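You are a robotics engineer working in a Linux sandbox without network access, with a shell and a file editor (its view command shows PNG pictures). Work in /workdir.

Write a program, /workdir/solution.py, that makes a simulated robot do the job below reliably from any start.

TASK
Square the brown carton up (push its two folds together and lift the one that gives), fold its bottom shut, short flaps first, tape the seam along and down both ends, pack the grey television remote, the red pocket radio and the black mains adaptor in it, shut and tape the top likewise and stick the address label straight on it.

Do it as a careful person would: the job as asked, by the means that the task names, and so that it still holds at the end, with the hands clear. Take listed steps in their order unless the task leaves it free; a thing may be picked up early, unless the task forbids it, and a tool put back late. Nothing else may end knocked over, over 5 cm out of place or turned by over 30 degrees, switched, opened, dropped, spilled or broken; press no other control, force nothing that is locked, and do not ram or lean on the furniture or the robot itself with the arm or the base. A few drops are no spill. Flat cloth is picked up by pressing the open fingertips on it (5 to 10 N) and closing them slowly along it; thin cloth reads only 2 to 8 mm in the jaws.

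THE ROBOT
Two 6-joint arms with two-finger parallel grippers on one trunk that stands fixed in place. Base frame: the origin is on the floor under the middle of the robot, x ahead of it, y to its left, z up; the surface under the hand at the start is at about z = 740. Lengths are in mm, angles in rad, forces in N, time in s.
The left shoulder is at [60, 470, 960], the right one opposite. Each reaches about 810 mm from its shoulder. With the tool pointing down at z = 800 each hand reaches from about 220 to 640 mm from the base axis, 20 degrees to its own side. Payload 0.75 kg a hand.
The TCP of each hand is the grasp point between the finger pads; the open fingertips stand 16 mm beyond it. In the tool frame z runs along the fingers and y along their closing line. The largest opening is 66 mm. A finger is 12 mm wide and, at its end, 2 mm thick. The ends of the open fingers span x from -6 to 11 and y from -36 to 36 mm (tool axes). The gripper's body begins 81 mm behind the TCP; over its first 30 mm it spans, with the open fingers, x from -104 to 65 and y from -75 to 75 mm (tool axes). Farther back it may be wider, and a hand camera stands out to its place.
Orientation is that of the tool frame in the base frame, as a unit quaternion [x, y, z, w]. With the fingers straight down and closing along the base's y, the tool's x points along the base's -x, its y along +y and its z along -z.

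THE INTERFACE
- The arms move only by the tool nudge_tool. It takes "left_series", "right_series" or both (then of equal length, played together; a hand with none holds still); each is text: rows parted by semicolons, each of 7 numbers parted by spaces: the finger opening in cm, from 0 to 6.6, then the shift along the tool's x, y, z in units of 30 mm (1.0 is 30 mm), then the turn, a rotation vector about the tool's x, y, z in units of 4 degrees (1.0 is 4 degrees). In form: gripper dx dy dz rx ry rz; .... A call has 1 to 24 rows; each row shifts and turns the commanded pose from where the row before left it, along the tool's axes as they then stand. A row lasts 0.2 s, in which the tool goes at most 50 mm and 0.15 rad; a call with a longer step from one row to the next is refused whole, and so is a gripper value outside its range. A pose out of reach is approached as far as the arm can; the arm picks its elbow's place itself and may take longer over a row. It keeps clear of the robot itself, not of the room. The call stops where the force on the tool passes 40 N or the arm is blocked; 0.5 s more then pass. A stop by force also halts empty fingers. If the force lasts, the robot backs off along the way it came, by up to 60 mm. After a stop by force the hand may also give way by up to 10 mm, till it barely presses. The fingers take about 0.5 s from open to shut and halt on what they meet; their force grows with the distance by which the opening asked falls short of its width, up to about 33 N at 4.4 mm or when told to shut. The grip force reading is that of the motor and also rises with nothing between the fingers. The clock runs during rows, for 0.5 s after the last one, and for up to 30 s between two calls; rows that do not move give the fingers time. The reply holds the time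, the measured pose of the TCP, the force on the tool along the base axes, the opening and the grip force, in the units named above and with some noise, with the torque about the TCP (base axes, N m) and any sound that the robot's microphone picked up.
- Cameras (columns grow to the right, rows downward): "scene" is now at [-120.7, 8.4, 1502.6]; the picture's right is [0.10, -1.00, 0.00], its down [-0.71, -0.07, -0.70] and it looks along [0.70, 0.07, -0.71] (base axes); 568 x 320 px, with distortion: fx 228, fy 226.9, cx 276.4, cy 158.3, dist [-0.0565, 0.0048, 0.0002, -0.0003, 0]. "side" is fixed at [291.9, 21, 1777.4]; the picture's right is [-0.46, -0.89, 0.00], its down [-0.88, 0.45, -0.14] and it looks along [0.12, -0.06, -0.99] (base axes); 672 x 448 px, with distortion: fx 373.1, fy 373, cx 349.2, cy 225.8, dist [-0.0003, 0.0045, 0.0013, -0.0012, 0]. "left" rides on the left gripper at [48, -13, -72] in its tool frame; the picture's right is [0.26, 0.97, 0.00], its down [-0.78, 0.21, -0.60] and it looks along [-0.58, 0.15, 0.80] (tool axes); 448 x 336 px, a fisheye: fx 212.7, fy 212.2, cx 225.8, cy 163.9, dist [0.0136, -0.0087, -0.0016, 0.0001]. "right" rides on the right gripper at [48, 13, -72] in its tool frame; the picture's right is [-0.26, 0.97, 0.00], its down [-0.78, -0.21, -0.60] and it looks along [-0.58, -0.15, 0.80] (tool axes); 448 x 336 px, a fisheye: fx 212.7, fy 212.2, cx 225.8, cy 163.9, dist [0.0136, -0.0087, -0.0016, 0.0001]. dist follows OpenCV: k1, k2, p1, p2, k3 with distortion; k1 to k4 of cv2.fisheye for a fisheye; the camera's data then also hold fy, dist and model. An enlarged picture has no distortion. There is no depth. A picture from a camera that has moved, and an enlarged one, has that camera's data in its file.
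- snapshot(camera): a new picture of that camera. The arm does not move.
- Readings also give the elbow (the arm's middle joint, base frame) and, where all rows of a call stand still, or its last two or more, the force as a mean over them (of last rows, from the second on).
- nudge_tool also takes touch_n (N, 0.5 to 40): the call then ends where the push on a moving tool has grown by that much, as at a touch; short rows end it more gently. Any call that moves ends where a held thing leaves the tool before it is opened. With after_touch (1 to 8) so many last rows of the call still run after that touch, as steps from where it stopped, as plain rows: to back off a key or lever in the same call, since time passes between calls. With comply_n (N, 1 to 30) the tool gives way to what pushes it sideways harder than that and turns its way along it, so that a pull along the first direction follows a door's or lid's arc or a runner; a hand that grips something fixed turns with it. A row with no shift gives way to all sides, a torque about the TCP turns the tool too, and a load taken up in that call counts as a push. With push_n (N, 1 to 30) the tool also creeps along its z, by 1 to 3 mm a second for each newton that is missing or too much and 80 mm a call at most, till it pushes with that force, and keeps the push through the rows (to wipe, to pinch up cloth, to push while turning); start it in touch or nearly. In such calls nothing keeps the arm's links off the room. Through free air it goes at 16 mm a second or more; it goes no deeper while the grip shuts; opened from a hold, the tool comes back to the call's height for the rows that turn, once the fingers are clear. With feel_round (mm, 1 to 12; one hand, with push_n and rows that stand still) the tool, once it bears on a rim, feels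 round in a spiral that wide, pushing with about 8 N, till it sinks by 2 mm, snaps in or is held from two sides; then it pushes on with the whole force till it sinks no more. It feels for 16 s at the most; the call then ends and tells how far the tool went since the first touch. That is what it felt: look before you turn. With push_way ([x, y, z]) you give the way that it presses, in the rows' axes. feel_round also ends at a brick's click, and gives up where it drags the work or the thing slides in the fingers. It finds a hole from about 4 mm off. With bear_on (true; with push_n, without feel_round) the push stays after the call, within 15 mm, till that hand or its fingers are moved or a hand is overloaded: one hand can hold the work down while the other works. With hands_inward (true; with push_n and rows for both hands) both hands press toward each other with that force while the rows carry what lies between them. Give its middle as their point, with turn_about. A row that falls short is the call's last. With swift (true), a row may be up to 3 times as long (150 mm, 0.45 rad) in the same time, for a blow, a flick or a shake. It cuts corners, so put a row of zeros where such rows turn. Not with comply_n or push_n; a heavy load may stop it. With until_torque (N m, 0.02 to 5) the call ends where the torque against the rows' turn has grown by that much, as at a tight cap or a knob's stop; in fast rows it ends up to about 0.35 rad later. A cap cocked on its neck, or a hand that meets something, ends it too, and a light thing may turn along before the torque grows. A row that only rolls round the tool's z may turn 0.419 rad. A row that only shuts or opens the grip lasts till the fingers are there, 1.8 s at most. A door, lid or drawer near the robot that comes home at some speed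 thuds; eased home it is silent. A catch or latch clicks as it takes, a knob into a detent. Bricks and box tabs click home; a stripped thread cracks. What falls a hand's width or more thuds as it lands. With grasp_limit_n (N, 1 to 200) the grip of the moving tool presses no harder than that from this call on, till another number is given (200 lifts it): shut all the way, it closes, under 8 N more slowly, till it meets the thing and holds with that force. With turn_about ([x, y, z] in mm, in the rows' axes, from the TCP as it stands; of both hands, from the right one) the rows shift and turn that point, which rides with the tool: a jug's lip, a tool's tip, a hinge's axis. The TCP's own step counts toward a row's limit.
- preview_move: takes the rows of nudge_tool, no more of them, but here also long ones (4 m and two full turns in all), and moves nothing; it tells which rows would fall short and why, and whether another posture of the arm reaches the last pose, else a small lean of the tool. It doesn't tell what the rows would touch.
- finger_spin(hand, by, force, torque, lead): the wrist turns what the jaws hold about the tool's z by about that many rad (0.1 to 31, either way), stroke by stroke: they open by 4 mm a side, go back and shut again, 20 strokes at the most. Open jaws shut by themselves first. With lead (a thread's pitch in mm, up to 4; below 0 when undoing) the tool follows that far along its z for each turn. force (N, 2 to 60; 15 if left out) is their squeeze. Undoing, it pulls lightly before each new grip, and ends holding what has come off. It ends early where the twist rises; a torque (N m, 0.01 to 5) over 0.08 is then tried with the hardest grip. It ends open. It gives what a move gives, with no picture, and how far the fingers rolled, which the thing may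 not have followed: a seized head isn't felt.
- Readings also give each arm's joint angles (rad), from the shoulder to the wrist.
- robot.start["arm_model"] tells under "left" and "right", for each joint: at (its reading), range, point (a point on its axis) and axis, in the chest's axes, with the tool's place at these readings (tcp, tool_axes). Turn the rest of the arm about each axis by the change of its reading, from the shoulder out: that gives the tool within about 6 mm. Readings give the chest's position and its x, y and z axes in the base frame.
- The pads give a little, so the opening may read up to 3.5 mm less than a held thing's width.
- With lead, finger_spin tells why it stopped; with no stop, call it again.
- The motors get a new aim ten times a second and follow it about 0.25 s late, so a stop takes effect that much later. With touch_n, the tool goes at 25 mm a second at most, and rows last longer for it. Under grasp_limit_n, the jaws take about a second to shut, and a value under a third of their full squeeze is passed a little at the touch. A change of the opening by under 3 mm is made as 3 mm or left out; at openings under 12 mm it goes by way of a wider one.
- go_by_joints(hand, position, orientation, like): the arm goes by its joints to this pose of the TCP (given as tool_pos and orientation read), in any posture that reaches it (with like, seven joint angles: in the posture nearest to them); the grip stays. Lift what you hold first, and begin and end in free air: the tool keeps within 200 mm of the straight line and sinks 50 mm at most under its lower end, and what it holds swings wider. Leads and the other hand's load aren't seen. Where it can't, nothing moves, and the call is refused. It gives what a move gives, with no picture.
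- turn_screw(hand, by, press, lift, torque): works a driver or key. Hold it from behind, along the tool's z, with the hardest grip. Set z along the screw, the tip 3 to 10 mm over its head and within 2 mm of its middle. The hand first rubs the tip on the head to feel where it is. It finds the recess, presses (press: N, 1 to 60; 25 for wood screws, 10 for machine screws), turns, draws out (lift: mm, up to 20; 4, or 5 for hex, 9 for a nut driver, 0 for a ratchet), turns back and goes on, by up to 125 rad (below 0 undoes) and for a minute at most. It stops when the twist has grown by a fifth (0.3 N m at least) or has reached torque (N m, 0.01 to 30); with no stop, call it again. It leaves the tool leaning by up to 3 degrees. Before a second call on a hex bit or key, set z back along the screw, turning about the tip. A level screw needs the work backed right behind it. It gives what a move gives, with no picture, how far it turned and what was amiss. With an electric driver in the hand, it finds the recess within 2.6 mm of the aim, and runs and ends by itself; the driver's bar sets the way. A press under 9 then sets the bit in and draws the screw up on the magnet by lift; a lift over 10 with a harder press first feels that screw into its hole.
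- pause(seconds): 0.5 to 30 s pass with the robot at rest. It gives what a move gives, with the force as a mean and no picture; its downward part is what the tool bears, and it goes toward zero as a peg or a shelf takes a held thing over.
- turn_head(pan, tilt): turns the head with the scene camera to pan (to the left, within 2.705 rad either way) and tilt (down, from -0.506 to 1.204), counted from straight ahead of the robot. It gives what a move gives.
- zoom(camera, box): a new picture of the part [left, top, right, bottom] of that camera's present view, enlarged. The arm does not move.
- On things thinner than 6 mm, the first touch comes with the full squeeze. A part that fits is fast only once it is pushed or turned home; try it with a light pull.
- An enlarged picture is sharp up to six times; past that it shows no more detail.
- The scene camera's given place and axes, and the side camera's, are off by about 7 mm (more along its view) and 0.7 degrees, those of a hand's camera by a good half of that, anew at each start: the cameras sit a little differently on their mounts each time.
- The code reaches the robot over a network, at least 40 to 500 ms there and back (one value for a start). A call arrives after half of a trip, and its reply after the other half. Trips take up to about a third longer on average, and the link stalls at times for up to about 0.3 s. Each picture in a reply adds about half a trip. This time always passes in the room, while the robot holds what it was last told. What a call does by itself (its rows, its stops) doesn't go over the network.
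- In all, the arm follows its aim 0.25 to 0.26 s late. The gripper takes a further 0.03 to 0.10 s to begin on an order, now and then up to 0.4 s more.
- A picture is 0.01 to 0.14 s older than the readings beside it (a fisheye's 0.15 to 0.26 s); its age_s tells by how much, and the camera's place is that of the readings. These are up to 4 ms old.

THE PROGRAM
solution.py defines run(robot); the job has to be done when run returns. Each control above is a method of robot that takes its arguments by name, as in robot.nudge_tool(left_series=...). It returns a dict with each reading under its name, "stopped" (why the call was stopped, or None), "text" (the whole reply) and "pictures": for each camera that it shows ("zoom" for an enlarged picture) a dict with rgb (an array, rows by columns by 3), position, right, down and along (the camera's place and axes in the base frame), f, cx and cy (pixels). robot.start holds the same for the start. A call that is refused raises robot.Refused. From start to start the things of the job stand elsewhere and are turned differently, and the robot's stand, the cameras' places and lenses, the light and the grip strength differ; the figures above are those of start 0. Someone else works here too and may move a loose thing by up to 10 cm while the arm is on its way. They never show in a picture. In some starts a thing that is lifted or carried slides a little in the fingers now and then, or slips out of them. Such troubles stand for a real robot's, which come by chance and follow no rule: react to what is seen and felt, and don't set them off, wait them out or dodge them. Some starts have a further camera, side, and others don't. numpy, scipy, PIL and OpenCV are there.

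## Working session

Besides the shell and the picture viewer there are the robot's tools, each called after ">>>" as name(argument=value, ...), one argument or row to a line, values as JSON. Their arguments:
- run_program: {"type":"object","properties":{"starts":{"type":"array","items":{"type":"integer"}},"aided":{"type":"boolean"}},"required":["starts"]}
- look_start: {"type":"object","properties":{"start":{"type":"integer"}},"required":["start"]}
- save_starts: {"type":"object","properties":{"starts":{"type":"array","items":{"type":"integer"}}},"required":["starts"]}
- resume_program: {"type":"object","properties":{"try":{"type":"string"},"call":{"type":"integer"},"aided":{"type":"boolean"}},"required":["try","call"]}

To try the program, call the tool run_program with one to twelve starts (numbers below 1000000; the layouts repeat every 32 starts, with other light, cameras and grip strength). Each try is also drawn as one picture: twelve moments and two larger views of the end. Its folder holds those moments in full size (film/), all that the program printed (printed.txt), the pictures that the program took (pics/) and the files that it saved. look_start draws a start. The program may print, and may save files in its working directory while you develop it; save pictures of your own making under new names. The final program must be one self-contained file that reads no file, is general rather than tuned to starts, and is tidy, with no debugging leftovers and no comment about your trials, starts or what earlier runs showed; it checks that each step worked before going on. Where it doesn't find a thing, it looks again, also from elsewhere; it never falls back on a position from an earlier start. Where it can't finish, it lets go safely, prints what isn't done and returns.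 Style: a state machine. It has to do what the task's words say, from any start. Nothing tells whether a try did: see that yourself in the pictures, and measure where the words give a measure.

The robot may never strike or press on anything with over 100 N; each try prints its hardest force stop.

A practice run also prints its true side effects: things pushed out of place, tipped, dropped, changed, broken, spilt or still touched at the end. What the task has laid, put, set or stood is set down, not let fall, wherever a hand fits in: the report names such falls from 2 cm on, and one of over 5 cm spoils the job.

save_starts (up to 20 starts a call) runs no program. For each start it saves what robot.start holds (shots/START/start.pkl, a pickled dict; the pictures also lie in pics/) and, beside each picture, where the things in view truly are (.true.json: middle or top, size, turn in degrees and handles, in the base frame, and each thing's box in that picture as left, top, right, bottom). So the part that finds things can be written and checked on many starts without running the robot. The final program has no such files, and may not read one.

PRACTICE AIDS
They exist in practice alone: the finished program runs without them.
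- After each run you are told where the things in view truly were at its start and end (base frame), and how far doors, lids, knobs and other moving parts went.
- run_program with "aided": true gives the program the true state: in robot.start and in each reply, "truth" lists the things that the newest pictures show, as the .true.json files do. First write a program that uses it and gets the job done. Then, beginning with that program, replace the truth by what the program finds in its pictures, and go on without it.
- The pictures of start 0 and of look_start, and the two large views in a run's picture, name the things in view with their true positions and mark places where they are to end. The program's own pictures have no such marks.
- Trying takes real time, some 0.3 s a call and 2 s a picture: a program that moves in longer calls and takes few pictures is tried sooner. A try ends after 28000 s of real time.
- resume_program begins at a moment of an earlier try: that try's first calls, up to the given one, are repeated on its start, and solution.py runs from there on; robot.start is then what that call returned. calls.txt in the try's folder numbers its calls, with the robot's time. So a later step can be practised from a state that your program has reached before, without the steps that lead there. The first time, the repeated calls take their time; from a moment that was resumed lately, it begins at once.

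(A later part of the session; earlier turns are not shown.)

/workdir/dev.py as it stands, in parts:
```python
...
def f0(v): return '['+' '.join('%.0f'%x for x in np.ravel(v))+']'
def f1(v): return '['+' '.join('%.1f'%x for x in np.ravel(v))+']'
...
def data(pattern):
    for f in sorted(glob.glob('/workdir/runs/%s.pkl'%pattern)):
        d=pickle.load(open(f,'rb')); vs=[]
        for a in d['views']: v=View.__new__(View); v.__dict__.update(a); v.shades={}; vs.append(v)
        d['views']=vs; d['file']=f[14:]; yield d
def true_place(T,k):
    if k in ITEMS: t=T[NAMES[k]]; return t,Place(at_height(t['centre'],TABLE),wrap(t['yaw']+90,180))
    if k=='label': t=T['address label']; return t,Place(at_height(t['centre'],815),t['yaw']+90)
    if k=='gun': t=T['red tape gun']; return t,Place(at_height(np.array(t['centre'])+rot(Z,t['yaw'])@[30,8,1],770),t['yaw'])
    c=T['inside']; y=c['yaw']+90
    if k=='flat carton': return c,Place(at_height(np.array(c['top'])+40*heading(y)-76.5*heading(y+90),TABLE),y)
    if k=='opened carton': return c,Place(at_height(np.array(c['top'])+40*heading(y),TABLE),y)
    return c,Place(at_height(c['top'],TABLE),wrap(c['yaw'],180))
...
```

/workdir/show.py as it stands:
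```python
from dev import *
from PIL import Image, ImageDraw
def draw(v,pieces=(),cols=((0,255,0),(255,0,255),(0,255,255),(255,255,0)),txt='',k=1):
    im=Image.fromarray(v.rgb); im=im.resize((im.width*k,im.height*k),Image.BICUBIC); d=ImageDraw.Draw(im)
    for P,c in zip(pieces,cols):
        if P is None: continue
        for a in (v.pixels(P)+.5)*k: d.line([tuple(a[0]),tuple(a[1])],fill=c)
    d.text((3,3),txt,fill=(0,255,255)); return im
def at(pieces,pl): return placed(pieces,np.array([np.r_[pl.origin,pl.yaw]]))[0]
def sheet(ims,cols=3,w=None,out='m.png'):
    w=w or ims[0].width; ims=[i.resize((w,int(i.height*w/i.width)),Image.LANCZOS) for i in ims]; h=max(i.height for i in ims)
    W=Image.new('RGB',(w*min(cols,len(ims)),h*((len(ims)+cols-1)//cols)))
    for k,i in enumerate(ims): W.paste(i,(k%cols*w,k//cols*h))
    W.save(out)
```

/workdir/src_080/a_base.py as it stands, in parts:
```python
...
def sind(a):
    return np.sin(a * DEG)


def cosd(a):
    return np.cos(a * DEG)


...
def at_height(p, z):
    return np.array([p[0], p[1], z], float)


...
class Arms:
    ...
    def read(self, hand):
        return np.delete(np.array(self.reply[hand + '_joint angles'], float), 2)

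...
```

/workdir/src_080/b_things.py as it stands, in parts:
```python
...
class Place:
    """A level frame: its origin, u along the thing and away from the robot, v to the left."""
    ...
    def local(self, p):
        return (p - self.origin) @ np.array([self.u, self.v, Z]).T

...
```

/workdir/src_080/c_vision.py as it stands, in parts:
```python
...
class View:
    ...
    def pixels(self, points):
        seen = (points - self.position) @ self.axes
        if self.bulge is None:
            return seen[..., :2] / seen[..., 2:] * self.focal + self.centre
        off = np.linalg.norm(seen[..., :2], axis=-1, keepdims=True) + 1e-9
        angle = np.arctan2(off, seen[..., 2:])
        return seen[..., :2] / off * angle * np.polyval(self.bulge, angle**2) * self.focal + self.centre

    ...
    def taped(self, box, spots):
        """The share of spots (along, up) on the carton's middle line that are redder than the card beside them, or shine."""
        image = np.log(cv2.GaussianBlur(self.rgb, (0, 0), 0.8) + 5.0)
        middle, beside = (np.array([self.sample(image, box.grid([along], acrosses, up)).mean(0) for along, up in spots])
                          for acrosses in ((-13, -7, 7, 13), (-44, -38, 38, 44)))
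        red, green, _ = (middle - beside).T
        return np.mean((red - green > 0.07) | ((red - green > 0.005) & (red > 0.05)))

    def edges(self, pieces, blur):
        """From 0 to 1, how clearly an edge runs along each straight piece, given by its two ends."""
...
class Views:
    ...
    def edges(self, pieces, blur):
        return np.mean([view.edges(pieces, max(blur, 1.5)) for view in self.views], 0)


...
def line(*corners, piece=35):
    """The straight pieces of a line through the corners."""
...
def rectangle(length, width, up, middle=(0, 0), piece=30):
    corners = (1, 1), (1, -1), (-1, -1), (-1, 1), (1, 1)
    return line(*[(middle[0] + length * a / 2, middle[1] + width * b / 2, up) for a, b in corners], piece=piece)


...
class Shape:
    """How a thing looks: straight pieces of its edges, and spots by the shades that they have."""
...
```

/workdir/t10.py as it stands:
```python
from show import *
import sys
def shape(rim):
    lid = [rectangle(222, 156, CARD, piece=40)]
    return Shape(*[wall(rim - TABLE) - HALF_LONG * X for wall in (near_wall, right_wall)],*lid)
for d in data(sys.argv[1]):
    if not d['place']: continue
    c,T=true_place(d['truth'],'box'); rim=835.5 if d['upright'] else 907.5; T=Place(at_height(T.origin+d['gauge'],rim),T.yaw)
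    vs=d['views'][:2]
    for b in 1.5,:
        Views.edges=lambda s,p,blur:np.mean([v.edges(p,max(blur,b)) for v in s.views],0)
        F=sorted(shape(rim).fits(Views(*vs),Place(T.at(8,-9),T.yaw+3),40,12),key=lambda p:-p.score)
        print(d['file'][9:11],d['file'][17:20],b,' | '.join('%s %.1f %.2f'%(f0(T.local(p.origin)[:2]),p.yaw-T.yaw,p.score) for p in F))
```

```bash
cd /workdir && cat runs/080_start110/calls.txt | sed -n '358,362p' | cut -c1-250; timeout 500 python3 t10.py '080*/data/*_shut-carton' | cut -c1-110
```

```text
358 636.4 s nudge_tool
359 637.9 s nudge_tool
360 639.5 s nudge_tool
361 641.0 s nudge_tool
362 643.9 s nudge_tool
10 /15 1.5 [7 -1] -1.3 0.48 | [1 0] -1.2 0.43 | [10 -0] 0.9 0.43 | [8 -5] -3.9 0.42 | [4 2] 0.8 0.41
10 /23 1.5 [5 -1] -0.6 0.51 | [1 -0] -1.4 0.47 | [3 -1] -1.6 0.47 | [7 -4] -2.2 0.47 | [3 0] 3.2 0.39
10 /46 1.5 [1 -5] 0.2 0.44 | [1 1] -0.3 0.43 | [1 -2] 3.0 0.42 | [6 -5] -2.5 0.40 | [-1 1] 3.2 0.39
10 /53 1.5 [2 -1] -1.4 0.51 | [1 1] -0.0 0.49 | [2 -1] 0.8 0.47 | [1 1] -4.2 0.45 | [0 1] -2.8 0.44
10 /58 1.5 [-0 -0] -0.8 0.52 | [1 -1] -1.6 0.51 | [0 2] 0.2 0.50 | [-0 2] 0.9 0.49 | [-1 -1] 3.0 0.46
10 /14 1.5 [6 -3] -0.4 0.50 | [8 -5] -1.6 0.47 | [4 0] -2.7 0.42 | [13 -4] 0.9 0.41 | [4 3] 3.0 0.39
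10 /21 1.5 [5 -2] 0.3 0.55 | [7 -5] -1.8 0.51 | [3 -4] -1.6 0.49 | [3 2] 3.0 0.46 | [13 -3] 0.9 0.44
10 /47 1.5 [5 -4] -0.1 0.44 | [4 -2] 0.8 0.44 | [8 -3] 0.1 0.41 | [-2 -5] 3.1 0.39 | [3 -4] -3.9 0.38
10 /54 1.5 [4 -2] -0.5 0.51 | [2 -2] -1.6 0.50 | [8 -3] 0.5 0.43 | [4 2] -0.3 0.43 | [0 -6] -6.2 0.41
10 /59 1.5 [1 -2] 0.3 0.51 | [2 -4] -1.6 0.47 | [-0 -1] 3.0 0.44 | [-0 -7] -6.2 0.39 | [8 -2] -0.5 0.39
10 /14 1.5 [-4 -1] -0.2 0.50 | [-4 -1] 0.8 0.48 | [2 -2] 0.8 0.43 | [-4 4] 3.5 0.42 | [-3 -1] -3.9 0.41
10 /21 1.5 [-1 -1] 0.1 0.52 | [-3 1] -1.8 0.49 | [2 -1] 0.8 0.48 | [-4 4] 3.0 0.47 | [-3 -7] -3.9 0.43
10 /43 1.5 [4 -0] 0.1 0.50 | [1 -3] -1.8 0.46 | [6 -0] -0.4 0.46 | [5 -4] -1.8 0.45 | [2 3] 3.0 0.43
10 /50 1.5 [4 -1] 0.5 0.54 | [3 1] 1.5 0.53 | [1 2] -1.8 0.49 | [2 -5] 1.8 0.47 | [3 -1] -3.9 0.44
10 /55 1.5 [2 -1] 1.1 0.53 | [0 -1] 0.7 0.53 | [-1 2] -1.2 0.50 | [2 -5] 1.8 0.47 | [2 -8] -3.9 0.44
10 /16 1.5 [11 -0] 0.2 0.44 | [10 -0] 0.9 0.43 | [6 -1] -1.1 0.41 | [7 6] 4.2 0.38 | [3 13] 8.9 0.36
10 /23 1.5 [6 -1] -1.4 0.47 | [7 -1] -1.6 0.47 | [13 -2] -1.2 0.45 | [7 1] 3.4 0.41 | [5 2] -2.9 0.41
10 /25 1.5 [10 -1] 0.2 0.43 | [10 -1] 0.8 0.43 | [8 4] 3.4 0.38 | [3 16] 9.4 0.37 | [9 -5] -4.2 0.37
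10 /33 1.5 [9 -0] -0.4 0.48 | [6 -1] -1.6 0.47 | [13 -1] -0.4 0.45 | [9 -1] 3.0 0.44 | [6 9] 5.3 0.38
10 /60 1.5 [1 -3] -2.5 0.45 | [1 -5] -3.9 0.43 | [-3 -6] 1.1 0.41 | [4 -7] 0.8 0.40 | [10 -8] -1.2 0.37
10 /67 1.5 [0 -2] -1.9 0.48 | [1 -6] -4.1 0.47 | [4 -2] 0.8 0.44 | [-2 -3] 0.9 0.43 | [1 -9] -2.8 0.43
10 /72 1.5 [1 -2] -1.4 0.48 | [1 -6] -3.9 0.46 | [3 -3] 0.8 0.45 | [-1 -2] 0.9 0.43 | [1 -9] -2.4 0.43
11 /14 1.5 [1 2] -0.2 0.49 | [3 4] 0.8 0.46 | [7 2] -0.1 0.46 | [-2 10] 3.7 0.41 | [7 3] 3.0 0.38
11 /21 1.5 [0 2] -0.6 0.54 | [-0 5] 0.8 0.49 | [-2 7] 1.9 0.46 | [-3 5] -4.1 0.45 | [-3 -1] -3.9 0.43
11 /14 1.5 [2 1] -0.0 0.53 | [3 -1] -1.6 0.49 | [6 -1] -0.9 0.45 | [0 3] 3.0 0.41 | [-0 7] 3.0 0.40
11 /22 1.5 [3 -1] -0.3 0.58 | [3 -2] -1.6 0.54 | [6 -0] -0.2 0.49 | [-1 6] 3.0 0.46 | [-0 6] 3.0 0.45
11 /45 1.5 [0 -0] -0.3 0.45 | [1 -3] -1.6 0.41 | [-7 -5] 3.6 0.39 | [-5 1] -0.3 0.38 | [25 -0] 0.3 0.36
11 /53 1.5 [1 -0] -0.1 0.51 | [2 -2] -1.6 0.47 | [-2 0] 3.0 0.44 | [-4 0] -0.1 0.43 | [-4 7] 5.3 0.38
11 /58 1.5 [-1 0] -0.7 0.50 | [-1 0] -1.6 0.48 | [0 -5] -0.1 0.42 | [-2 0] 3.0 0.41 | [-4 3] 3.0 0.40
11 /20 1.5 [10 -3] -0.7 0.46 | [11 -5] -1.6 0.45 | [6 -3] -1.6 0.44 | [4 5] 3.0 0.43 | [4 5] 2.8 0.42
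11 /27 1.5 [5 -1] 0.1 0.51 | [4 -3] -1.8 0.50 | [9 -3] -1.6 0.50 | [5 2] 1.4 0.46 | [4 4] 3.0 0.43
11 /50 1.5 [-2 -7] -3.4 0.47 | [-2 -4] -2.6 0.45 | [-1 -3] -1.5 0.44 | [-4 -5] 1.4 0.41 | [-10 -0] 6.9 0.36
11 /57 1.5 [-2 -5] -2.1 0.50 | [-1 -2] -0.8 0.50 | [-4 -1] -0.8 0.48 | [-2 -10] -2.2 0.46 | [-0 -2] 3.0 0.42
11 /62 1.5 [-3 -5] -2.1 0.51 | [-2 -7] -3.9 0.47 | [2 -4] 1.3 0.47 | [-2 -10] -1.6 0.46 | [0 -12] -6.2 0.42
11 /15 1.5 [-3 -0] -0.6 0.47 | [-2 -2] -1.8 0.45 | [-5 -0] -1.9 0.42 | [4 -1] 0.9 0.41 | [-0 6] 5.3 0.36
11 /22 1.5 [-3 -1] -1.1 0.54 | [-4 1] 0.8 0.52 | [1 -0] -0.2 0.51 | [-1 -6] -3.9 0.47 | [-1 7] 6.7 0.41
11 /44 1.5 [4 1] 0.7 0.45 | [6 0] 0.3 0.43 | [3 -1] -1.6 0.40 | [16 -0] 0.8 0.36 | [-3 -5] 3.7 0.34
11 /52 1.5 [3 -1] -0.4 0.55 | [4 2] -1.6 0.49 | [-2 -0] 0.3 0.48 | [12 0] -0.4 0.48 | [1 4] 3.0 0.44
11 /55 1.5 [3 -1] -0.3 0.50 | [11 -1] -0.1 0.46 | [5 0] -1.6 0.46 | [-0 -3] 0.9 0.44 | [3 -2] 3.4 0.44
11 /59 1.5 [6 1] 0.5 0.54 | [3 -2] -1.6 0.51 | [7 -4] 0.7 0.48 | [6 -1] 3.0 0.47 | [5 6] 3.0 0.45
11 /61 1.5 [6 -0] 0.1 0.48 | [4 1] -1.6 0.45 | [11 -0] 0.6 0.44 | [6 -2] 3.0 0.44 | [-1 -2] 2.5 0.39
11 /65 1.5 [6 -0] 0.6 0.53 | [4 -2] 3.2 0.49 | [8 -3] -0.9 0.47 | [3 1] 3.0 0.47 | [4 2] -1.8 0.46
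11 /14 1.5 [-4 2] -0.4 0.46 | [1 1] 0.0 0.44 | [-3 5] 2.6 0.44 | [1 2] 0.8 0.43 | [-1 4] 5.5 0.41
11 /21 1.5 [-0 1] 0.7 0.53 | [-5 0] -0.4 0.53 | [-1 2] 3.0 0.49 | [-2 -1] -1.6 0.48 | [2 1] 3.0 0.47
11 /40 1.5 [4 2] 0.2 0.45 | [-1 2] -0.2 0.44 | [-1 2] 0.8 0.43 | [6 -0] -1.6 0.42 | [4 6] 3.0 0.40
11 /47 1.5 [3 0] -1.0 0.51 | [-0 1] -0.5 0.50 | [3 -1] -1.6 0.50 | [3 1] 3.2 0.45 | [6 -53] 1.3 0.39
11 /53 1.5 [1 1] 0.1 0.52 | [6 0] 0.7 0.50 | [2 -2] -1.6 0.48 | [6 -1] 3.0 0.47 | [3 3] -1.6 0.46
96 156 1.5 [11 -7] -1.0 0.44 | [9 -10] -3.1 0.43 | [5 1] 5.3 0.38 | [3 2] 2.5 0.38 | [2 -4] -0.6 0.38
96 227 1.5 [3 -5] -0.4 0.45 | [12 -6] -1.1 0.44 | [8 -5] 1.7 0.43 | [11 -11] -4.1 0.42 | [7 1] 5.3 0.40
96 447 1.5 [2 -13] -4.6 0.43 | [4 -15] -6.2 0.40 | [-4 -9] 2.8 0.40 | [-1 -15] -0.7 0.38 | [-3 -8] 5.3 0.37
96 523 1.5 [-2 -4] -0.0 0.45 | [-3 -7] -1.6 0.43 | [-3 -10] 1.8 0.42 | [3 -12] -1.4 0.41 | [-6 -0] 3.5 0.41
96 574 1.5 [-2 -5] -0.6 0.47 | [-1 -5] 0.8 0.45 | [-2 -4] 0.8 0.45 | [-1 -10] -0.2 0.45 | [2 -11] -3.9 0.42
98 146 1.5 [8 -2] 0.4 0.44 | [12 -5] -1.6 0.41 | [9 3] 3.0 0.41 | [10 2] 3.0 0.40 | [14 -5] 3.0 0.35
98 217 1.5 [9 -2] 0.1 0.50 | [10 -4] -1.6 0.48 | [13 -5] -1.6 0.46 | [10 3] 3.2 0.43 | [6 11] 6.8 0.38
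98 439 1.5 [6 -1] 0.8 0.41 | [5 -2] -0.8 0.41 | [-1 -2] -1.0 0.38 | [-8 -4] 3.5 0.37 | [17 -5] 3.2 0.37
98 527 1.5 [-1 -2] -1.2 0.45 | [-0 -7] 0.8 0.43 | [-1 -10] -1.1 0.41 | [-1 -5] -3.9 0.40 | [-2 -1] -4.1 0.40
98 562 1.5 [-1 -2] -2.3 0.38 | [-3 -1] -4.1 0.36 | [-2 -8] 1.8 0.36 | [6 -45] 13.6 0.35 | [-4 -14] 9.5 0.34
98 633 1.5 [-3 -0] -1.2 0.44 | [-7 -1] 2.2 0.41 | [-2 4] -3.9 0.38 | [-3 13] -0.2 0.38 | [-3 -40] -0.1 0.37
98 667 1.5 [-2 0] -1.0 0.42 | [-2 -2] -2.5 0.41 | [1 1] 3.0 0.39 | [8 -60] 7.2 0.39 | [-5 -33] -8.4 0.37
98 707 1.5 [-2 1] -0.6 0.41 | [12 -0] -0.3 0.40 | [-6 -1] 1.7 0.40 | [-13 -0] 0.8 0.39 | [29 -12] -7.6 0.39
98 729 1.5 [-0 -0] 0.3 0.40 | [-54 -7] -10.7 0.40 | [-54 -7] -6.1 0.40 | [-54 -7] -1.5 0.40 | [-54 -7] 3.0 0.4
98 757 1.5 [-54 -7] -10.7 0.40 | [-54 -7] -6.1 0.40 | [-54 -7] -1.5 0.40 | [-54 -7] 3.0 0.40 | [-54 -7] 7.6 0.
99 149 1.5 [-1 0] -1.4 0.48 | [-5 4] 0.8 0.45 | [1 2] -0.8 0.45 | [-2 2] -3.9 0.44 | [1 -6] -5.0 0.41
99 221 1.5 [-2 1] -1.0 0.54 | [1 1] -0.9 0.51 | [-1 3] 0.8 0.50 | [-1 2] -3.9 0.48 | [-1 -5] -4.1 0.45
99 440 1.5 [-3 -0] -0.3 0.49 | [-2 -2] -1.6 0.46 | [-6 0] -2.1 0.44 | [1 1] 0.3 0.43 | [1 1] 0.8 0.43
99 493 1.5 [-2 -0] -0.4 0.54 | [-3 -2] -1.6 0.52 | [-5 1] 0.8 0.47 | [-3 1] -3.3 0.47 | [0 5] 3.0 0.44
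99 519 1.5 [-3 -1] -0.4 0.48 | [-3 -0] -1.6 0.47 | [-3 -5] -0.1 0.43 | [3 1] 0.6 0.43 | [-6 -6] -4.5 0.40
99 587 1.5 [-3 -0] -0.7 0.56 | [-4 1] 0.8 0.52 | [-4 2] -3.9 0.46 | [-2 -5] -0.1 0.46 | [-4 -5] -3.9 0.46
99 638 1.5 [-3 0] -0.7 0.57 | [-2 2] 0.8 0.53 | [-5 2] -3.9 0.50 | [-5 -5] -3.6 0.49 | [-4 -5] -3.9 0.49
```

```bash
cd /workdir && cat v.py; cat show.py | head -40; ls runs/080_start96/data | tail -12; cat runs/080_start96/printed.txt | tail -30 | cut -c1-400
```

```text
from show import *
ims=[]
for pat in sys.argv[1:]:
  for d in data(pat):
    box=Place(d['box']['origin'],d['box']['yaw'])
    for v in d['views'][-2:]:
        im=Image.fromarray(v.rgb)
        if v.camera=='right':
            c=v.pixels(box.at(HALF_LONG,0,-25)); im=im.crop((c[0]-100,c[1]-60,c[0]+100,c[1]+55))
        im=im.resize((380,214),Image.LANCZOS); ImageDraw.Draw(im).text((3,3),d['file'][:22],fill=(0,255,255)); ims.append(im)
sheet(ims,4,380)
from dev import *
from PIL import Image, ImageDraw
def draw(v,pieces=(),cols=((0,255,0),(255,0,255),(0,255,255),(255,255,0)),txt='',k=1):
    im=Image.fromarray(v.rgb); im=im.resize((im.width*k,im.height*k),Image.BICUBIC); d=ImageDraw.Draw(im)
    for P,c in zip(pieces,cols):
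        if P is None: continue
        for a in (v.pixels(P)+.5)*k: d.line([tuple(a[0]),tuple(a[1])],fill=c)
    d.text((3,3),txt,fill=(0,255,255)); return im
def at(pieces,pl): return placed(pieces,np.array([np.r_[pl.origin,pl.yaw]]))[0]
def sheet(ims,cols=3,w=None,out='m.png'):
    w=w or ims[0].width; ims=[i.resize((w,int(i.height*w/i.width)),Image.LANCZOS) for i in ims]; h=max(i.height for i in ims)
    W=Image.new('RGB',(w*min(cols,len(ims)),h*((len(ims)+cols-1)//cols)))
    for k,i in enumerate(ims): W.paste(i,(k%cols*w,k//cols*h))
    W.save(out)
404_open-carton.pkl
405_open-carton.pkl
428_open-carton.pkl
447_shut-carton.pkl
448_gun.pkl
452_gun.pkl
507_after-tape.pkl
523_shut-carton.pkl
530_after-check_tape.pkl
531_label.pkl
574_shut-carton.pkl
575_after-check_label.pkl
```

```bash
cd /workdir && python3 - <<'E'
from show import *
ims=[]
for pat in ('080_start96/data/530_*','080_start96/data/523_*','080_start106/data/241_*','080_start99/data/594_*'):
  for d in data(pat):
    for v in d['views'][-2:]:
        ims.append(Image.fromarray(v.rgb).resize((600,400),Image.LANCZOS))
sheet(ims[:6],2,600)
E
```

```text
(no output)
```

View /workdir/m.png

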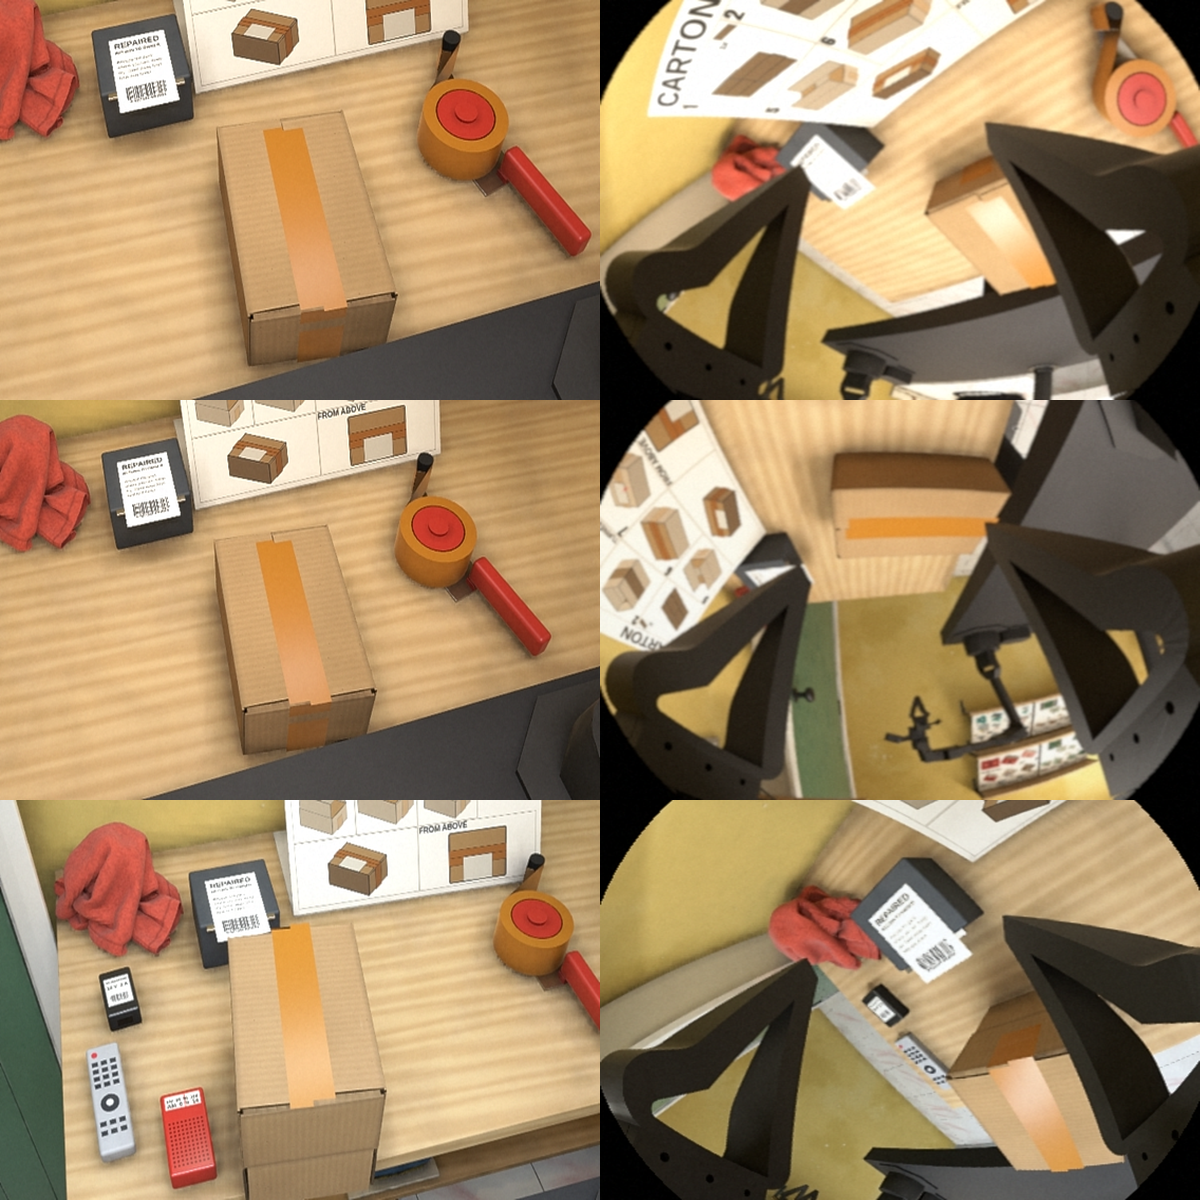

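```bash
cd /workdir && cat > t14.py <<'E'
from show import *
import sys,collections
rows=[]
for run in sys.argv[1:]:
  for dd in sorted(glob.glob('runs/%s_start*'%run)):
    D=list(data(dd[5:]+'/data/*-carton'))
    last=None
    for d in D:
        if d['kind']=='open-carton' and d['place']: last=d
        if d['kind']=='shut-carton' and d['state']=='take_gun' and last and d['place']:
            c,T=true_place(d['truth'],'box'); T=Place(T.origin+d['gauge'],T.yaw)
            c,T0=true_place(last['truth'],'box'); T0=Place(T0.origin+d['gauge'],T0.yaw)
            def e(p,T): P=Place(p['origin'],p['yaw']); return [T.local(P.origin)[0],T.local(P.at(113))[1],T.local(P.at(-113))[1]]
            r=e(last['place'],T0)+e(last['place'],T)+e(d['place'],T); rows.append([d['upright']]+r)
            print(dd[5:],d['upright']*1,'open',f0(r[:3]),'open vs later',f0(r[3:6]),'shut',f0(r[6:]),'%.2f'%d['place']['score']); last=None
R=np.array(rows,float)
for u in 0,1:
    A=R[R[:,0]==u,1:]; print(u,'mean',f1(A.mean(0)),'sd',f1(A.std(0))); M=(A[:,3:6]+A[:,6:])/2; print(' avg',f1(M.mean(0)),f1(M.std(0)))
E
python3 t14.py 080; python3 - <<'E'
from show import *
ims=[]
for pat in ('080_start101/data/238_*','080_start102/data/223_*'):
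  for d in data(pat):
    for v in d['views'][-2:-1]:
        ims.append(Image.fromarray(v.rgb).resize((600,400),Image.LANCZOS))
d=next(data('080_start96/data/447_*')); c,T=true_place(d['truth'],'box'); T=Place(at_height(T.origin+d['gauge'],835.5),T.yaw); P=Place(d['place']['origin'],d['place']['yaw'])
S=Shape(*[wall(95.5) - HALF_LONG * X for wall in (near_wall, right_wall)],rectangle(222, 156, CARD, piece=40))
for v in d['views']: ims.append(draw(v,[at(S.edges,T),at(S.edges,P)],k=2))
sheet(ims,2,640)
E
```

```text
080_start101 0 open [-3 3 1] open vs later [3 -9 -6] shut [6 -3 1] 0.48
080_start101 1 open [-4 -1 2] open vs later [28 0 3] shut [2 1 -6] 0.43
080_start102 0 open [-2 -4 -2] open vs later [7 -7 -5] shut [6 -4 -2] 0.51
080_start102 1 open [-2 0 0] open vs later [2 -2 2] shut [5 -2 -3] 0.45
080_start105 0 open [-1 1 -0] open vs later [-0 -8 -6] shut [-3 -1 -1] 0.50
080_start105 1 open [-1 -3 -2] open vs later [-1 -3 -2] shut [4 0 -0] 0.50
080_start106 0 open [1 1 2] open vs later [9 -8 -7] shut [10 1 -1] 0.44
080_start106 1 open [-5 2 3] open vs later [-2 -7 -2] shut [1 -8 2] 0.45
080_start110 0 open [-6 4 5] open vs later [-1 -8 -3] shut [1 1 3] 0.48
080_start111 0 open [-2 -0 1] open vs later [3 -8 -6] shut [2 1 1] 0.53
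080_start111 1 open [-4 1 3] open vs later [-1 -3 -1] shut [1 1 -1] 0.45
080_start112 0 open [-0 -1 -0] open vs later [10 -6 -5] shut [8 -2 -2] 0.46
080_start112 1 open [-6 -1 0] open vs later [-5 -1 0] shut [-2 -12 0] 0.48
080_start117 0 open [-4 2 2] open vs later [-3 -5 -1] shut [-3 -2 1] 0.47
080_start117 1 open [1 1 2] open vs later [2 -0 1] shut [4 2 -1] 0.44
080_start119 0 open [-1 3 1] open vs later [-3 -2 0] shut [-4 1 2] 0.47
080_start119 1 open [4 -0 2] open vs later [4 -0 2] shut [5 2 1] 0.46
080_start96 0 open [-4 -3 -3] open vs later [6 -6 -6] shut [12 -8 -4] 0.44
080_start96 1 open [-6 -3 -2] open vs later [-7 -0 1] shut [2 -22 -5] 0.43
080_start98 0 open [2 1 -2] open vs later [16 -10 -9] shut [8 -1 -3] 0.44
080_start98 1 open [-0 -1 -1] open vs later [-1 -1 3] shut [5 -4 -0] 0.41
080_start99 0 open [-4 2 1] open vs later [2 -7 -0] shut [-1 -1 3] 0.49
080_start99 1 open [-5 5 2] open vs later [-7 -1 0] shut [-2 -1 1] 0.49
0 mean [-1.9 0.7 0.5 3.9 -6.9 -4.5 3.5 -1.5 0.0] sd [2.1 2.3 1.9 5.6 2.0 2.8 5.3 2.5 2.3]
 avg [3.7 -4.2 -2.2] [5.2 1.7 2.3]
1 mean [-2.6 0.0 0.8 1.2 -1.6 0.6 2.2 -3.9 -1.1] sd [3.0 2.1 1.8 9.1 2.0 1.5 2.3 7.1 2.5]
 avg [1.7 -2.8 -0.2] [4.9 3.7 1.1]
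```

View /workdir/m.png

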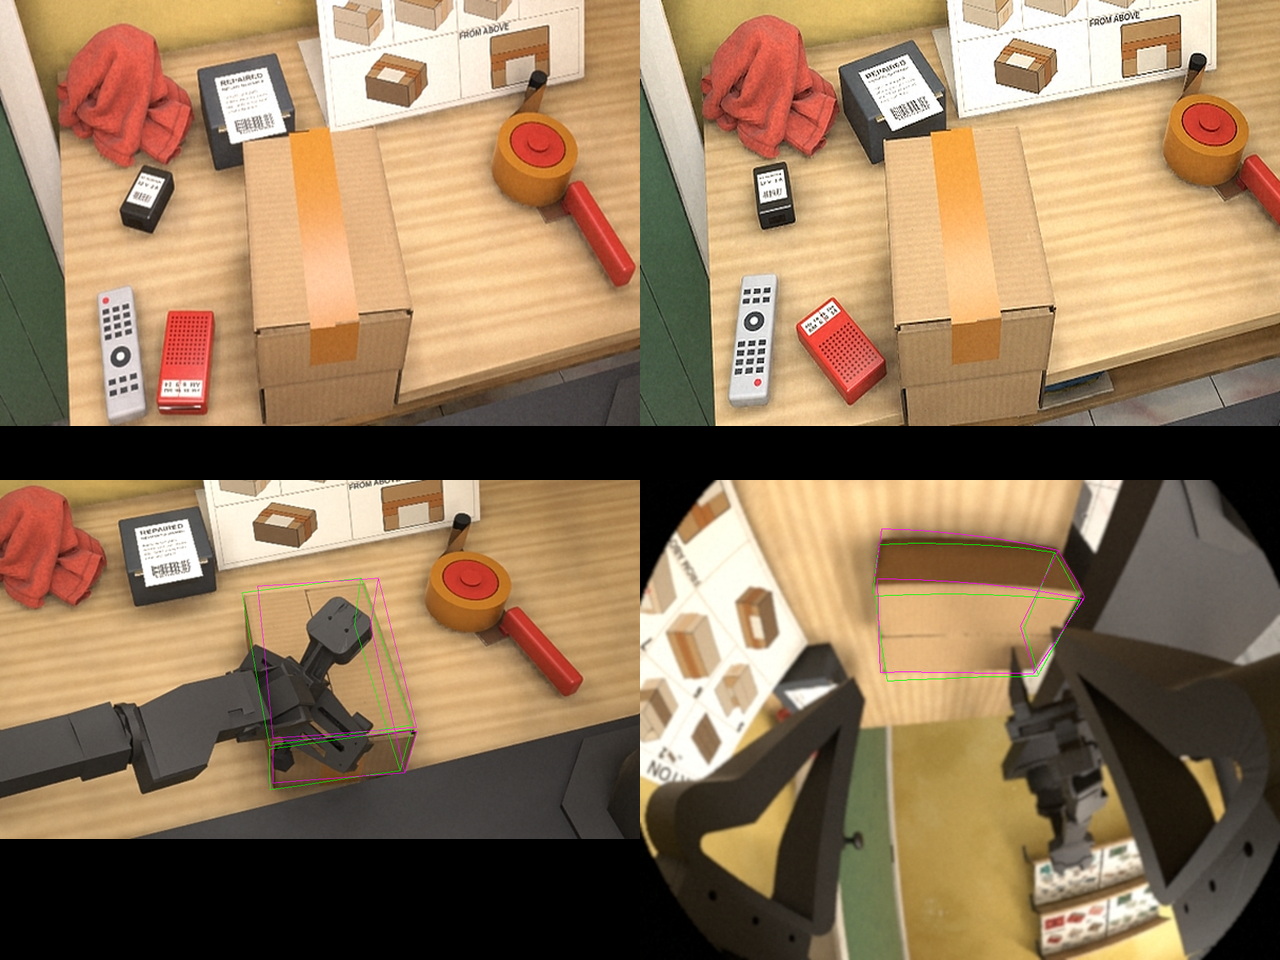

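```bash
cd /workdir && cat > t15.py <<'E'
from show import *
ims=[]
def flap(side,a):
    return line(*[(al,side*(77-r*sind(a)),r*cosd(a)+2) for al,r in ((-111,0),(-111,FLAP),(111,FLAP),(111,0))])
for d in data(sys.argv[1]):
    if d['state']!='take_gun' or not d['place']: continue
    P=Place(d['place']['origin'],d['place']['yaw']); out=[]
    for side in 1,-1:
        for v in d['views'][:2]:
            s=[max(v.edges(at(flap(side,a),Place(P.at(dx),P.yaw)),1.5).mean() for dx in (-4,0,4)) for a in range(40,64,2)]
            out.append('%.2f'%max(s))
    T=d['truth']; fl=[T[n]['now'] for n in T if 'flap' in n and 'brown' not in n and n.startswith(('back','front')) and (('top' in n)==d['upright'])]
    print(d['file'][:20],d['upright']*1,out,fl)
    if min(fl)<70 and len(ims)<4:
        for v in d['views'][:2]: ims.append(draw(v,[at(flap(-1,50),P)],k=2))
sheet(ims,2,560)
E
python3 t15.py '080*/data/*_shut-carton'
```

```text
080_start101/data/15 0 ['0.43', '0.21', '0.20', '0.47'] [90.4, 90.4]
080_start101/data/46 1 ['0.31', '0.43', '0.18', '0.33'] [90.3, 90.3]
080_start102/data/14 0 ['0.38', '0.20', '0.23', '0.48'] [90.4, 90.4]
080_start102/data/47 1 ['0.26', '0.40', '0.21', '0.22'] [90.3, 90.3]
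080_start105/data/14 0 ['0.30', '0.25', '0.29', '0.44'] [90.4, 90.6]
080_start105/data/43 1 ['0.31', '0.31', '0.18', '0.27'] [90.3, 90.3]
080_start106/data/16 0 ['0.36', '0.20', '0.23', '0.51'] [90.3, 90.3]
080_start106/data/25 0 ['0.28', '0.20', '0.29', '0.53'] [90.2, 90.3]
080_start106/data/60 1 ['0.47', '0.40', '0.16', '0.20'] [90.1, 90.3]
080_start110/data/14 0 ['0.26', '0.23', '0.29', '0.51'] [90.5, 90.5]
080_start111/data/14 0 ['0.27', '0.31', '0.29', '0.53'] [90.4, 90.4]
080_start111/data/45 1 ['0.36', '0.40', '0.20', '0.30'] [86.0, 90.3]
080_start112/data/20 0 ['0.30', '0.26', '0.41', '0.45'] [90.3, 90.4]
080_start112/data/50 1 ['0.30', '0.36', '0.24', '0.26'] [90.3, 90.3]
080_start117/data/15 0 ['0.23', '0.31', '0.26', '0.48'] [90.4, 90.3]
080_start117/data/44 1 ['0.35', '0.39', '0.64', '0.45'] [51.0, 90.3]
080_start117/data/55 1 ['0.39', '0.80', '0.41', '0.41'] [52.8, 53.3]
080_start117/data/61 1 ['0.31', '0.40', '0.26', '0.16'] [90.3, 90.2]
080_start119/data/14 0 ['0.22', '0.31', '0.21', '0.48'] [90.4, 90.4]
080_start119/data/40 1 ['0.32', '0.43', '0.19', '0.36'] [90.3, 90.3]
080_start96/data/156 0 ['0.35', '0.22', '0.31', '0.46'] [90.3, 90.3]
080_start96/data/447 1 ['0.30', '0.24', '0.21', '0.12'] [90.3, 90.3]
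080_start98/data/146 0 ['0.36', '0.31', '0.25', '0.46'] [90.3, 90.3]
080_start98/data/439 1 ['0.28', '0.39', '0.57', '0.47'] [90.3, 49.5]
080_start98/data/562 1 ['0.36', '0.43', '0.33', '0.41'] [53.3, 49.4]
080_start98/data/667 1 ['0.26', '0.32', '0.39', '0.36'] [53.3, 49.2]
080_start99/data/149 0 ['0.31', '0.40', '0.20', '0.43'] [90.6, 90.5]
080_start99/data/440 1 ['0.34', '0.32', '0.22', '0.24'] [90.4, 90.4]
080_start99/data/519 1 ['0.33', '0.34', '0.16', '0.27'] [90.3, 90.3]
```

View /workdir/m.png

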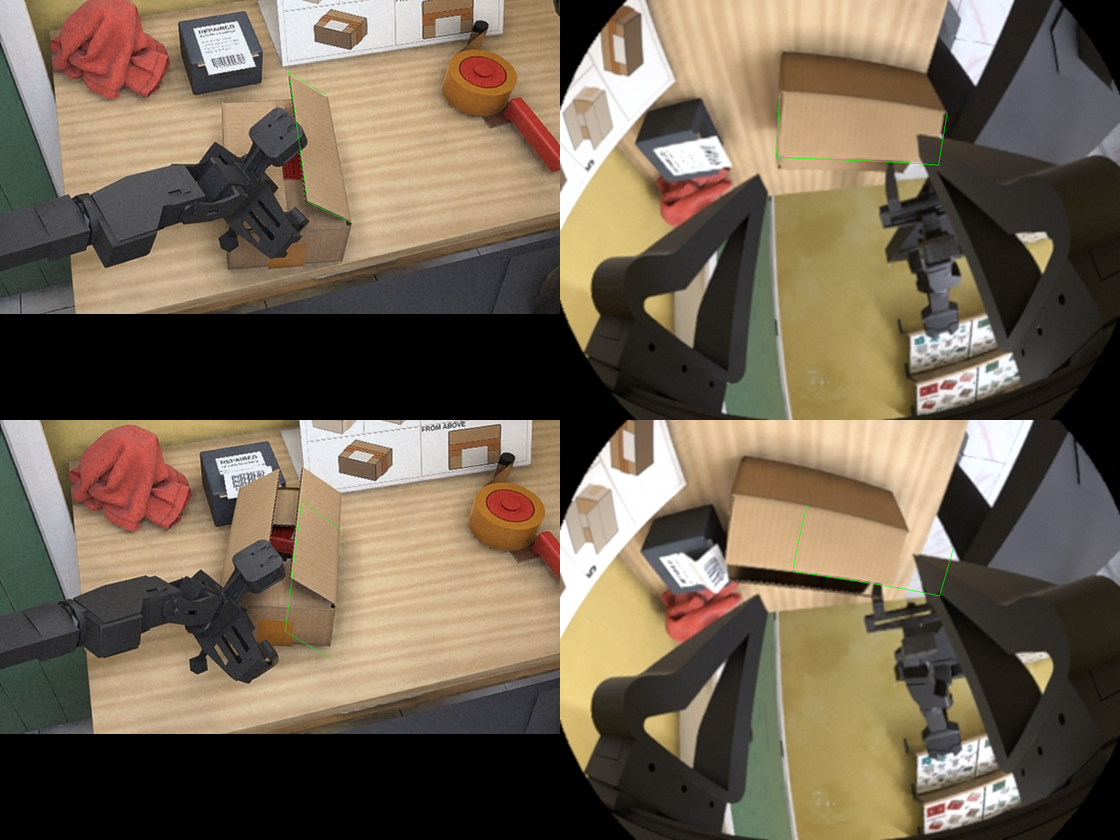

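```bash
cd /workdir && cat > t16.py <<'E'
from show import *
ims=[]
for d in data(sys.argv[1]):
    if len(d['views'])<2: continue
    box=Place(d['box']['origin'],d['box']['yaw']); front,back=d['views'][-2:]
    if back.camera!='right': continue
    s=lambda v,sp:''.join('#' if v.taped(box,[p]) else '.' for p in sp)
    print(d['file'][9:20],d['upright']*1,'far',s(back,[(HALF_LONG,-k) for k in range(58,3,-6)]),'lid',s(front,[(a,CARD) for a in range(108,-109,-6)]),'near',s(front,[(-HALF_LONG,-k) for k in range(4,60,6)]))
    # rectified lid
    A,C=np.meshgrid(np.arange(125,-126,-1.),np.arange(50,-51,-1.),indexing='ij')
    def rect(v,P): uv=v.pixels(P).astype(np.float32); return cv2.remap(v.rgb,uv[...,0],uv[...,1],cv2.INTER_LINEAR)
    lid=rect(front,box.origin+A[...,None]*box.u+C[...,None]*box.v+CARD*Z)
    D,C=np.meshgrid(np.arange(0,80.),np.arange(50,-51,-1.),indexing='ij')
    near=rect(front,box.at(-HALF_LONG)-D[...,None]*Z+C[...,None]*box.v); far=rect(back,box.at(HALF_LONG)-D[...,None]*Z+C[...,None]*box.v)[::-1]
    im=Image.fromarray(np.vstack([far,lid,near])); ImageDraw.Draw(im).text((3,3),d['file'][9:20],fill=(0,255,255)); ims.append(im)
sheet(ims,13,101)
E
python3 t16.py '080*/data/*_after-check_tape'
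```

```text
101/data/23 0 far .######### lid ############################.....#### near ##########
101/data/54 1 far ########## lid ##################################### near ##########
102/data/22 0 far ########## lid ##############################..##### near ##########
102/data/55 1 far ########## lid .#################################### near ##########
105/data/22 0 far .######### lid ##################################### near ##########
105/data/51 1 far ########## lid ##################################### near ##########
106/data/24 0 far ########## lid ##################################### near ##........
106/data/33 0 far ########## lid ##################################### near ##########
106/data/68 1 far ########## lid ##################################### near ##########
110/data/22 0 far .######### lid ##################################### near ##########
111/data/22 0 far ########## lid ##################################### near ##########
111/data/53 1 far ...####### lid ##################################### near ##########
112/data/28 0 far .######### lid ##################################### near ##########
112/data/58 1 far ########## lid ##################################### near ##########
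117/data/23 0 far ########## lid ##################################### near ##########
117/data/53 1 far ########## lid ..##########.............#....####### near ..........
117/data/59 1 far ########## lid ###########....................###### near ..........
117/data/66 1 far ########## lid ###########...................####### near ..........
119/data/22 0 far ########## lid ##################################### near ##########
119/data/48 1 far ########## lid ##################################### near ##########
96/data/234 0 far #########. lid ##################################### near ##########
96/data/530 1 far ########.. lid ...################################## near ####...###
98/data/224 0 far ########## lid ##################################### near ##########
98/data/532 1 far ########## lid .....................#............... near ..........
98/data/638 1 far ###.###### lid ..................................... near ..........
99/data/228 0 far ########## lid ##################################### near ##########
99/data/500 1 far ########## lid ####................................. near ......####
99/data/594 1 far ########## lid ##################################### near ##########
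```

View /workdir/m.png

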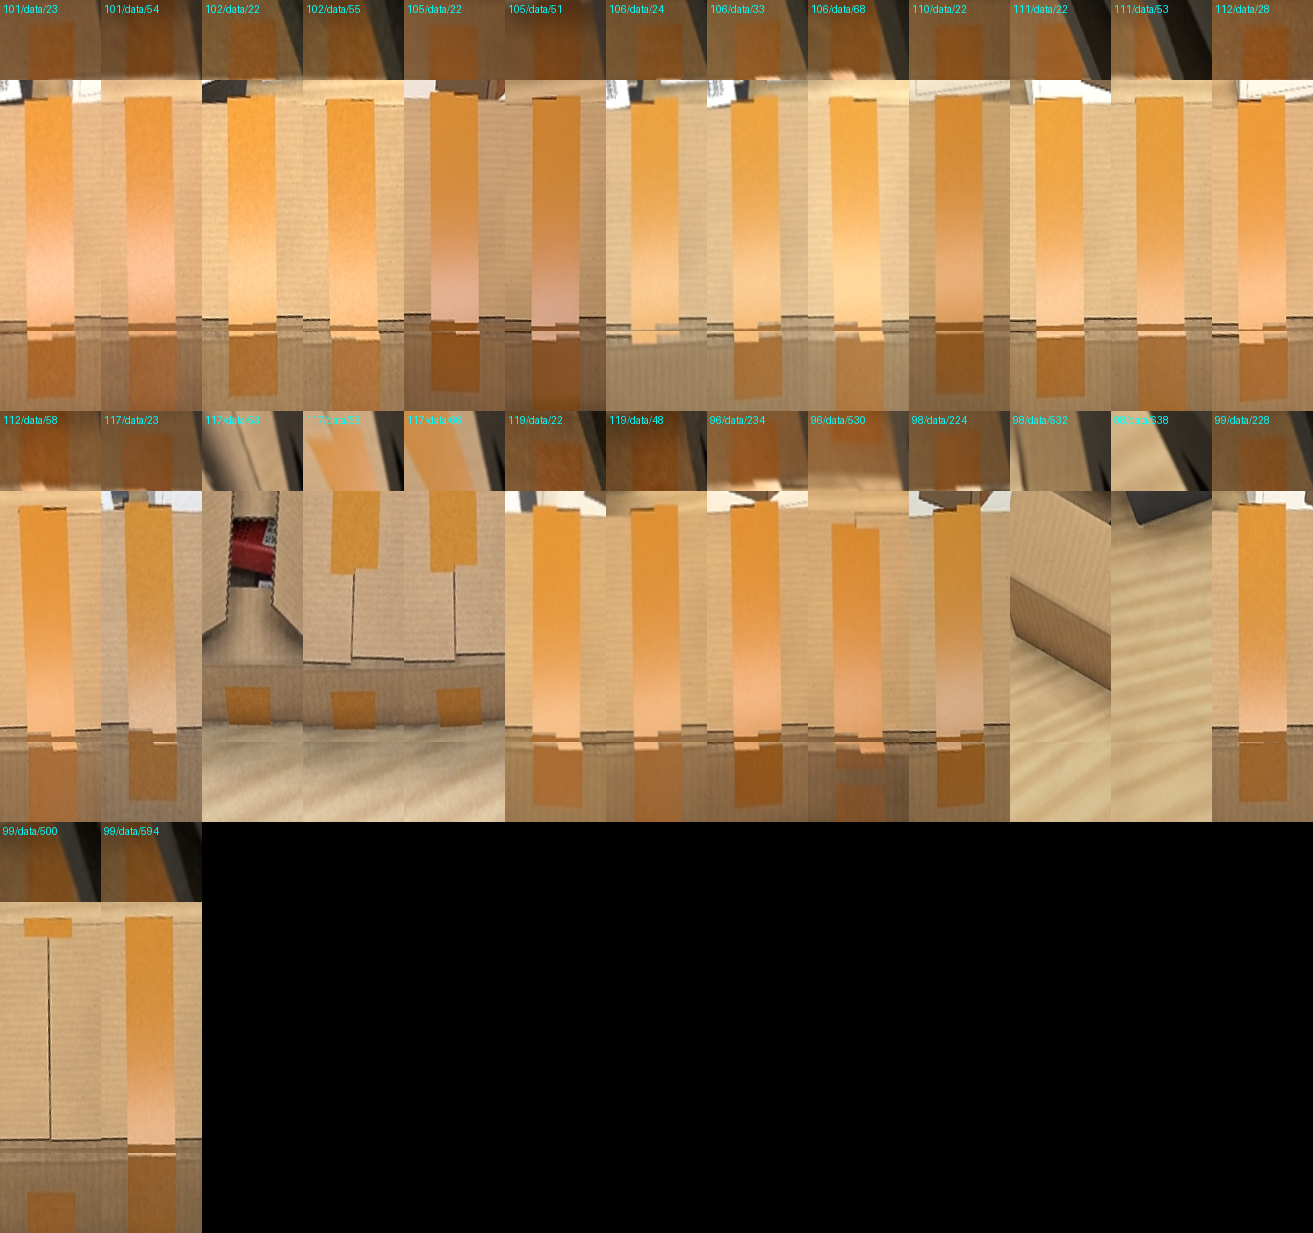

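```bash
cd /workdir && cat > t17.py <<'E'
import re,sys,glob,numpy as np
R=[]
for f in sorted(glob.glob('runs/080*/log.txt')):
    txt=open(f).read()
    for m in re.finditer(r'== tape call (\d+).*?(?=\n== |\Z)',txt,re.S):
        rows=[(r[0],int(r[1]))+tuple(map(float,r[2:])) for r in re.findall(r'#\d+ (\w+):(\d+) gun\[(\S+) (\S+) (\S+)\] a(\S+) b(\S+) T(\S+) d(\S+) \|R\[(\S+) (\S+) (\S+)\]',m.group(0))]
        lid=[r for r in rows if r[1]==438]; pre=[r for r in rows if r[1]==443]; near=[r for r in rows if r[1]==445]
        if not near or abs(lid[-1][4])>20: continue
        R.append([lid[-1][11],lid[-1][4],pre[0][11],pre[0][4],near[0][11],near[0][4],near[1][4],near[-1][4]]); print(f[14:17],R[-1])
R=np.array(R); print(np.polyfit(R[:,0],R[:,5],1),R.mean(0),R.std(0),(R[:,5]-np.polyval(np.polyfit(R[:,0],R[:,5],1),R[:,0])).std())
E
python3 t17.py
```

```text
101 [5.0, 10.0, -6.0, -3.0, -8.0, -6.0, -7.0, -52.0]
101 [8.0, 10.0, -9.0, -8.0, -9.0, -10.0, -11.0, -36.0]
102 [6.0, 10.0, -10.0, -7.0, -9.0, -6.0, -8.0, -51.0]
102 [3.0, 9.0, -11.0, -7.0, -9.0, -6.0, -6.0, -48.0]
105 [10.0, 10.0, -10.0, -10.0, -10.0, -14.0, -15.0, -56.0]
105 [9.0, 9.0, -8.0, -9.0, -9.0, -13.0, -14.0, -47.0]
106 [12.0, 12.0, -8.0, -13.0, -9.0, -21.0, -22.0, -66.0]
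106 [7.0, 11.0, -9.0, -8.0, -12.0, -13.0, -15.0, -59.0]
106 [4.0, 9.0, -10.0, -8.0, -8.0, -7.0, -12.0, -51.0]
110 [8.0, 10.0, -9.0, -7.0, -12.0, -12.0, -10.0, -54.0]
111 [9.0, 10.0, -9.0, -10.0, -11.0, -14.0, -14.0, -60.0]
111 [6.0, 9.0, -7.0, -6.0, -9.0, -10.0, -11.0, -55.0]
112 [9.0, 11.0, -7.0, -10.0, -8.0, -12.0, -12.0, -59.0]
112 [5.0, 8.0, -9.0, -7.0, -10.0, -10.0, -11.0, -51.0]
117 [4.0, 9.0, -10.0, -8.0, -10.0, -9.0, -9.0, -53.0]
119 [7.0, 11.0, -8.0, -8.0, -11.0, -14.0, -15.0, -58.0]
119 [8.0, 9.0, -8.0, -7.0, -10.0, -11.0, -12.0, -45.0]
96/ [9.0, 12.0, -8.0, -6.0, -12.0, -12.0, -11.0, -56.0]
96/ [2.0, 9.0, -10.0, -5.0, -11.0, -7.0, 2.0, 37.0]
98/ [8.0, 10.0, -6.0, -5.0, -10.0, -10.0, -9.0, -55.0]
98/ [4.0, 8.0, -8.0, -5.0, -9.0, -11.0, -12.0, -42.0]
99/ [7.0, 9.0, -8.0, -7.0, -10.0, -12.0, -12.0, -54.0]
99/ [10.0, 8.0, -6.0, -5.0, -11.0, -15.0, -16.0, -52.0]
[-1.13571869 -3.18630475] [  6.95652174   9.69565217  -8.43478261  -7.34782609  -9.86956522
 -11.08695652 -11.39130435 -48.82608696] [ 2.47558971  1.12035641  1.37765039  2.11842221  1.22667269  3.42513781
  4.38117644 19.32705284] 1.9561757063311511
```

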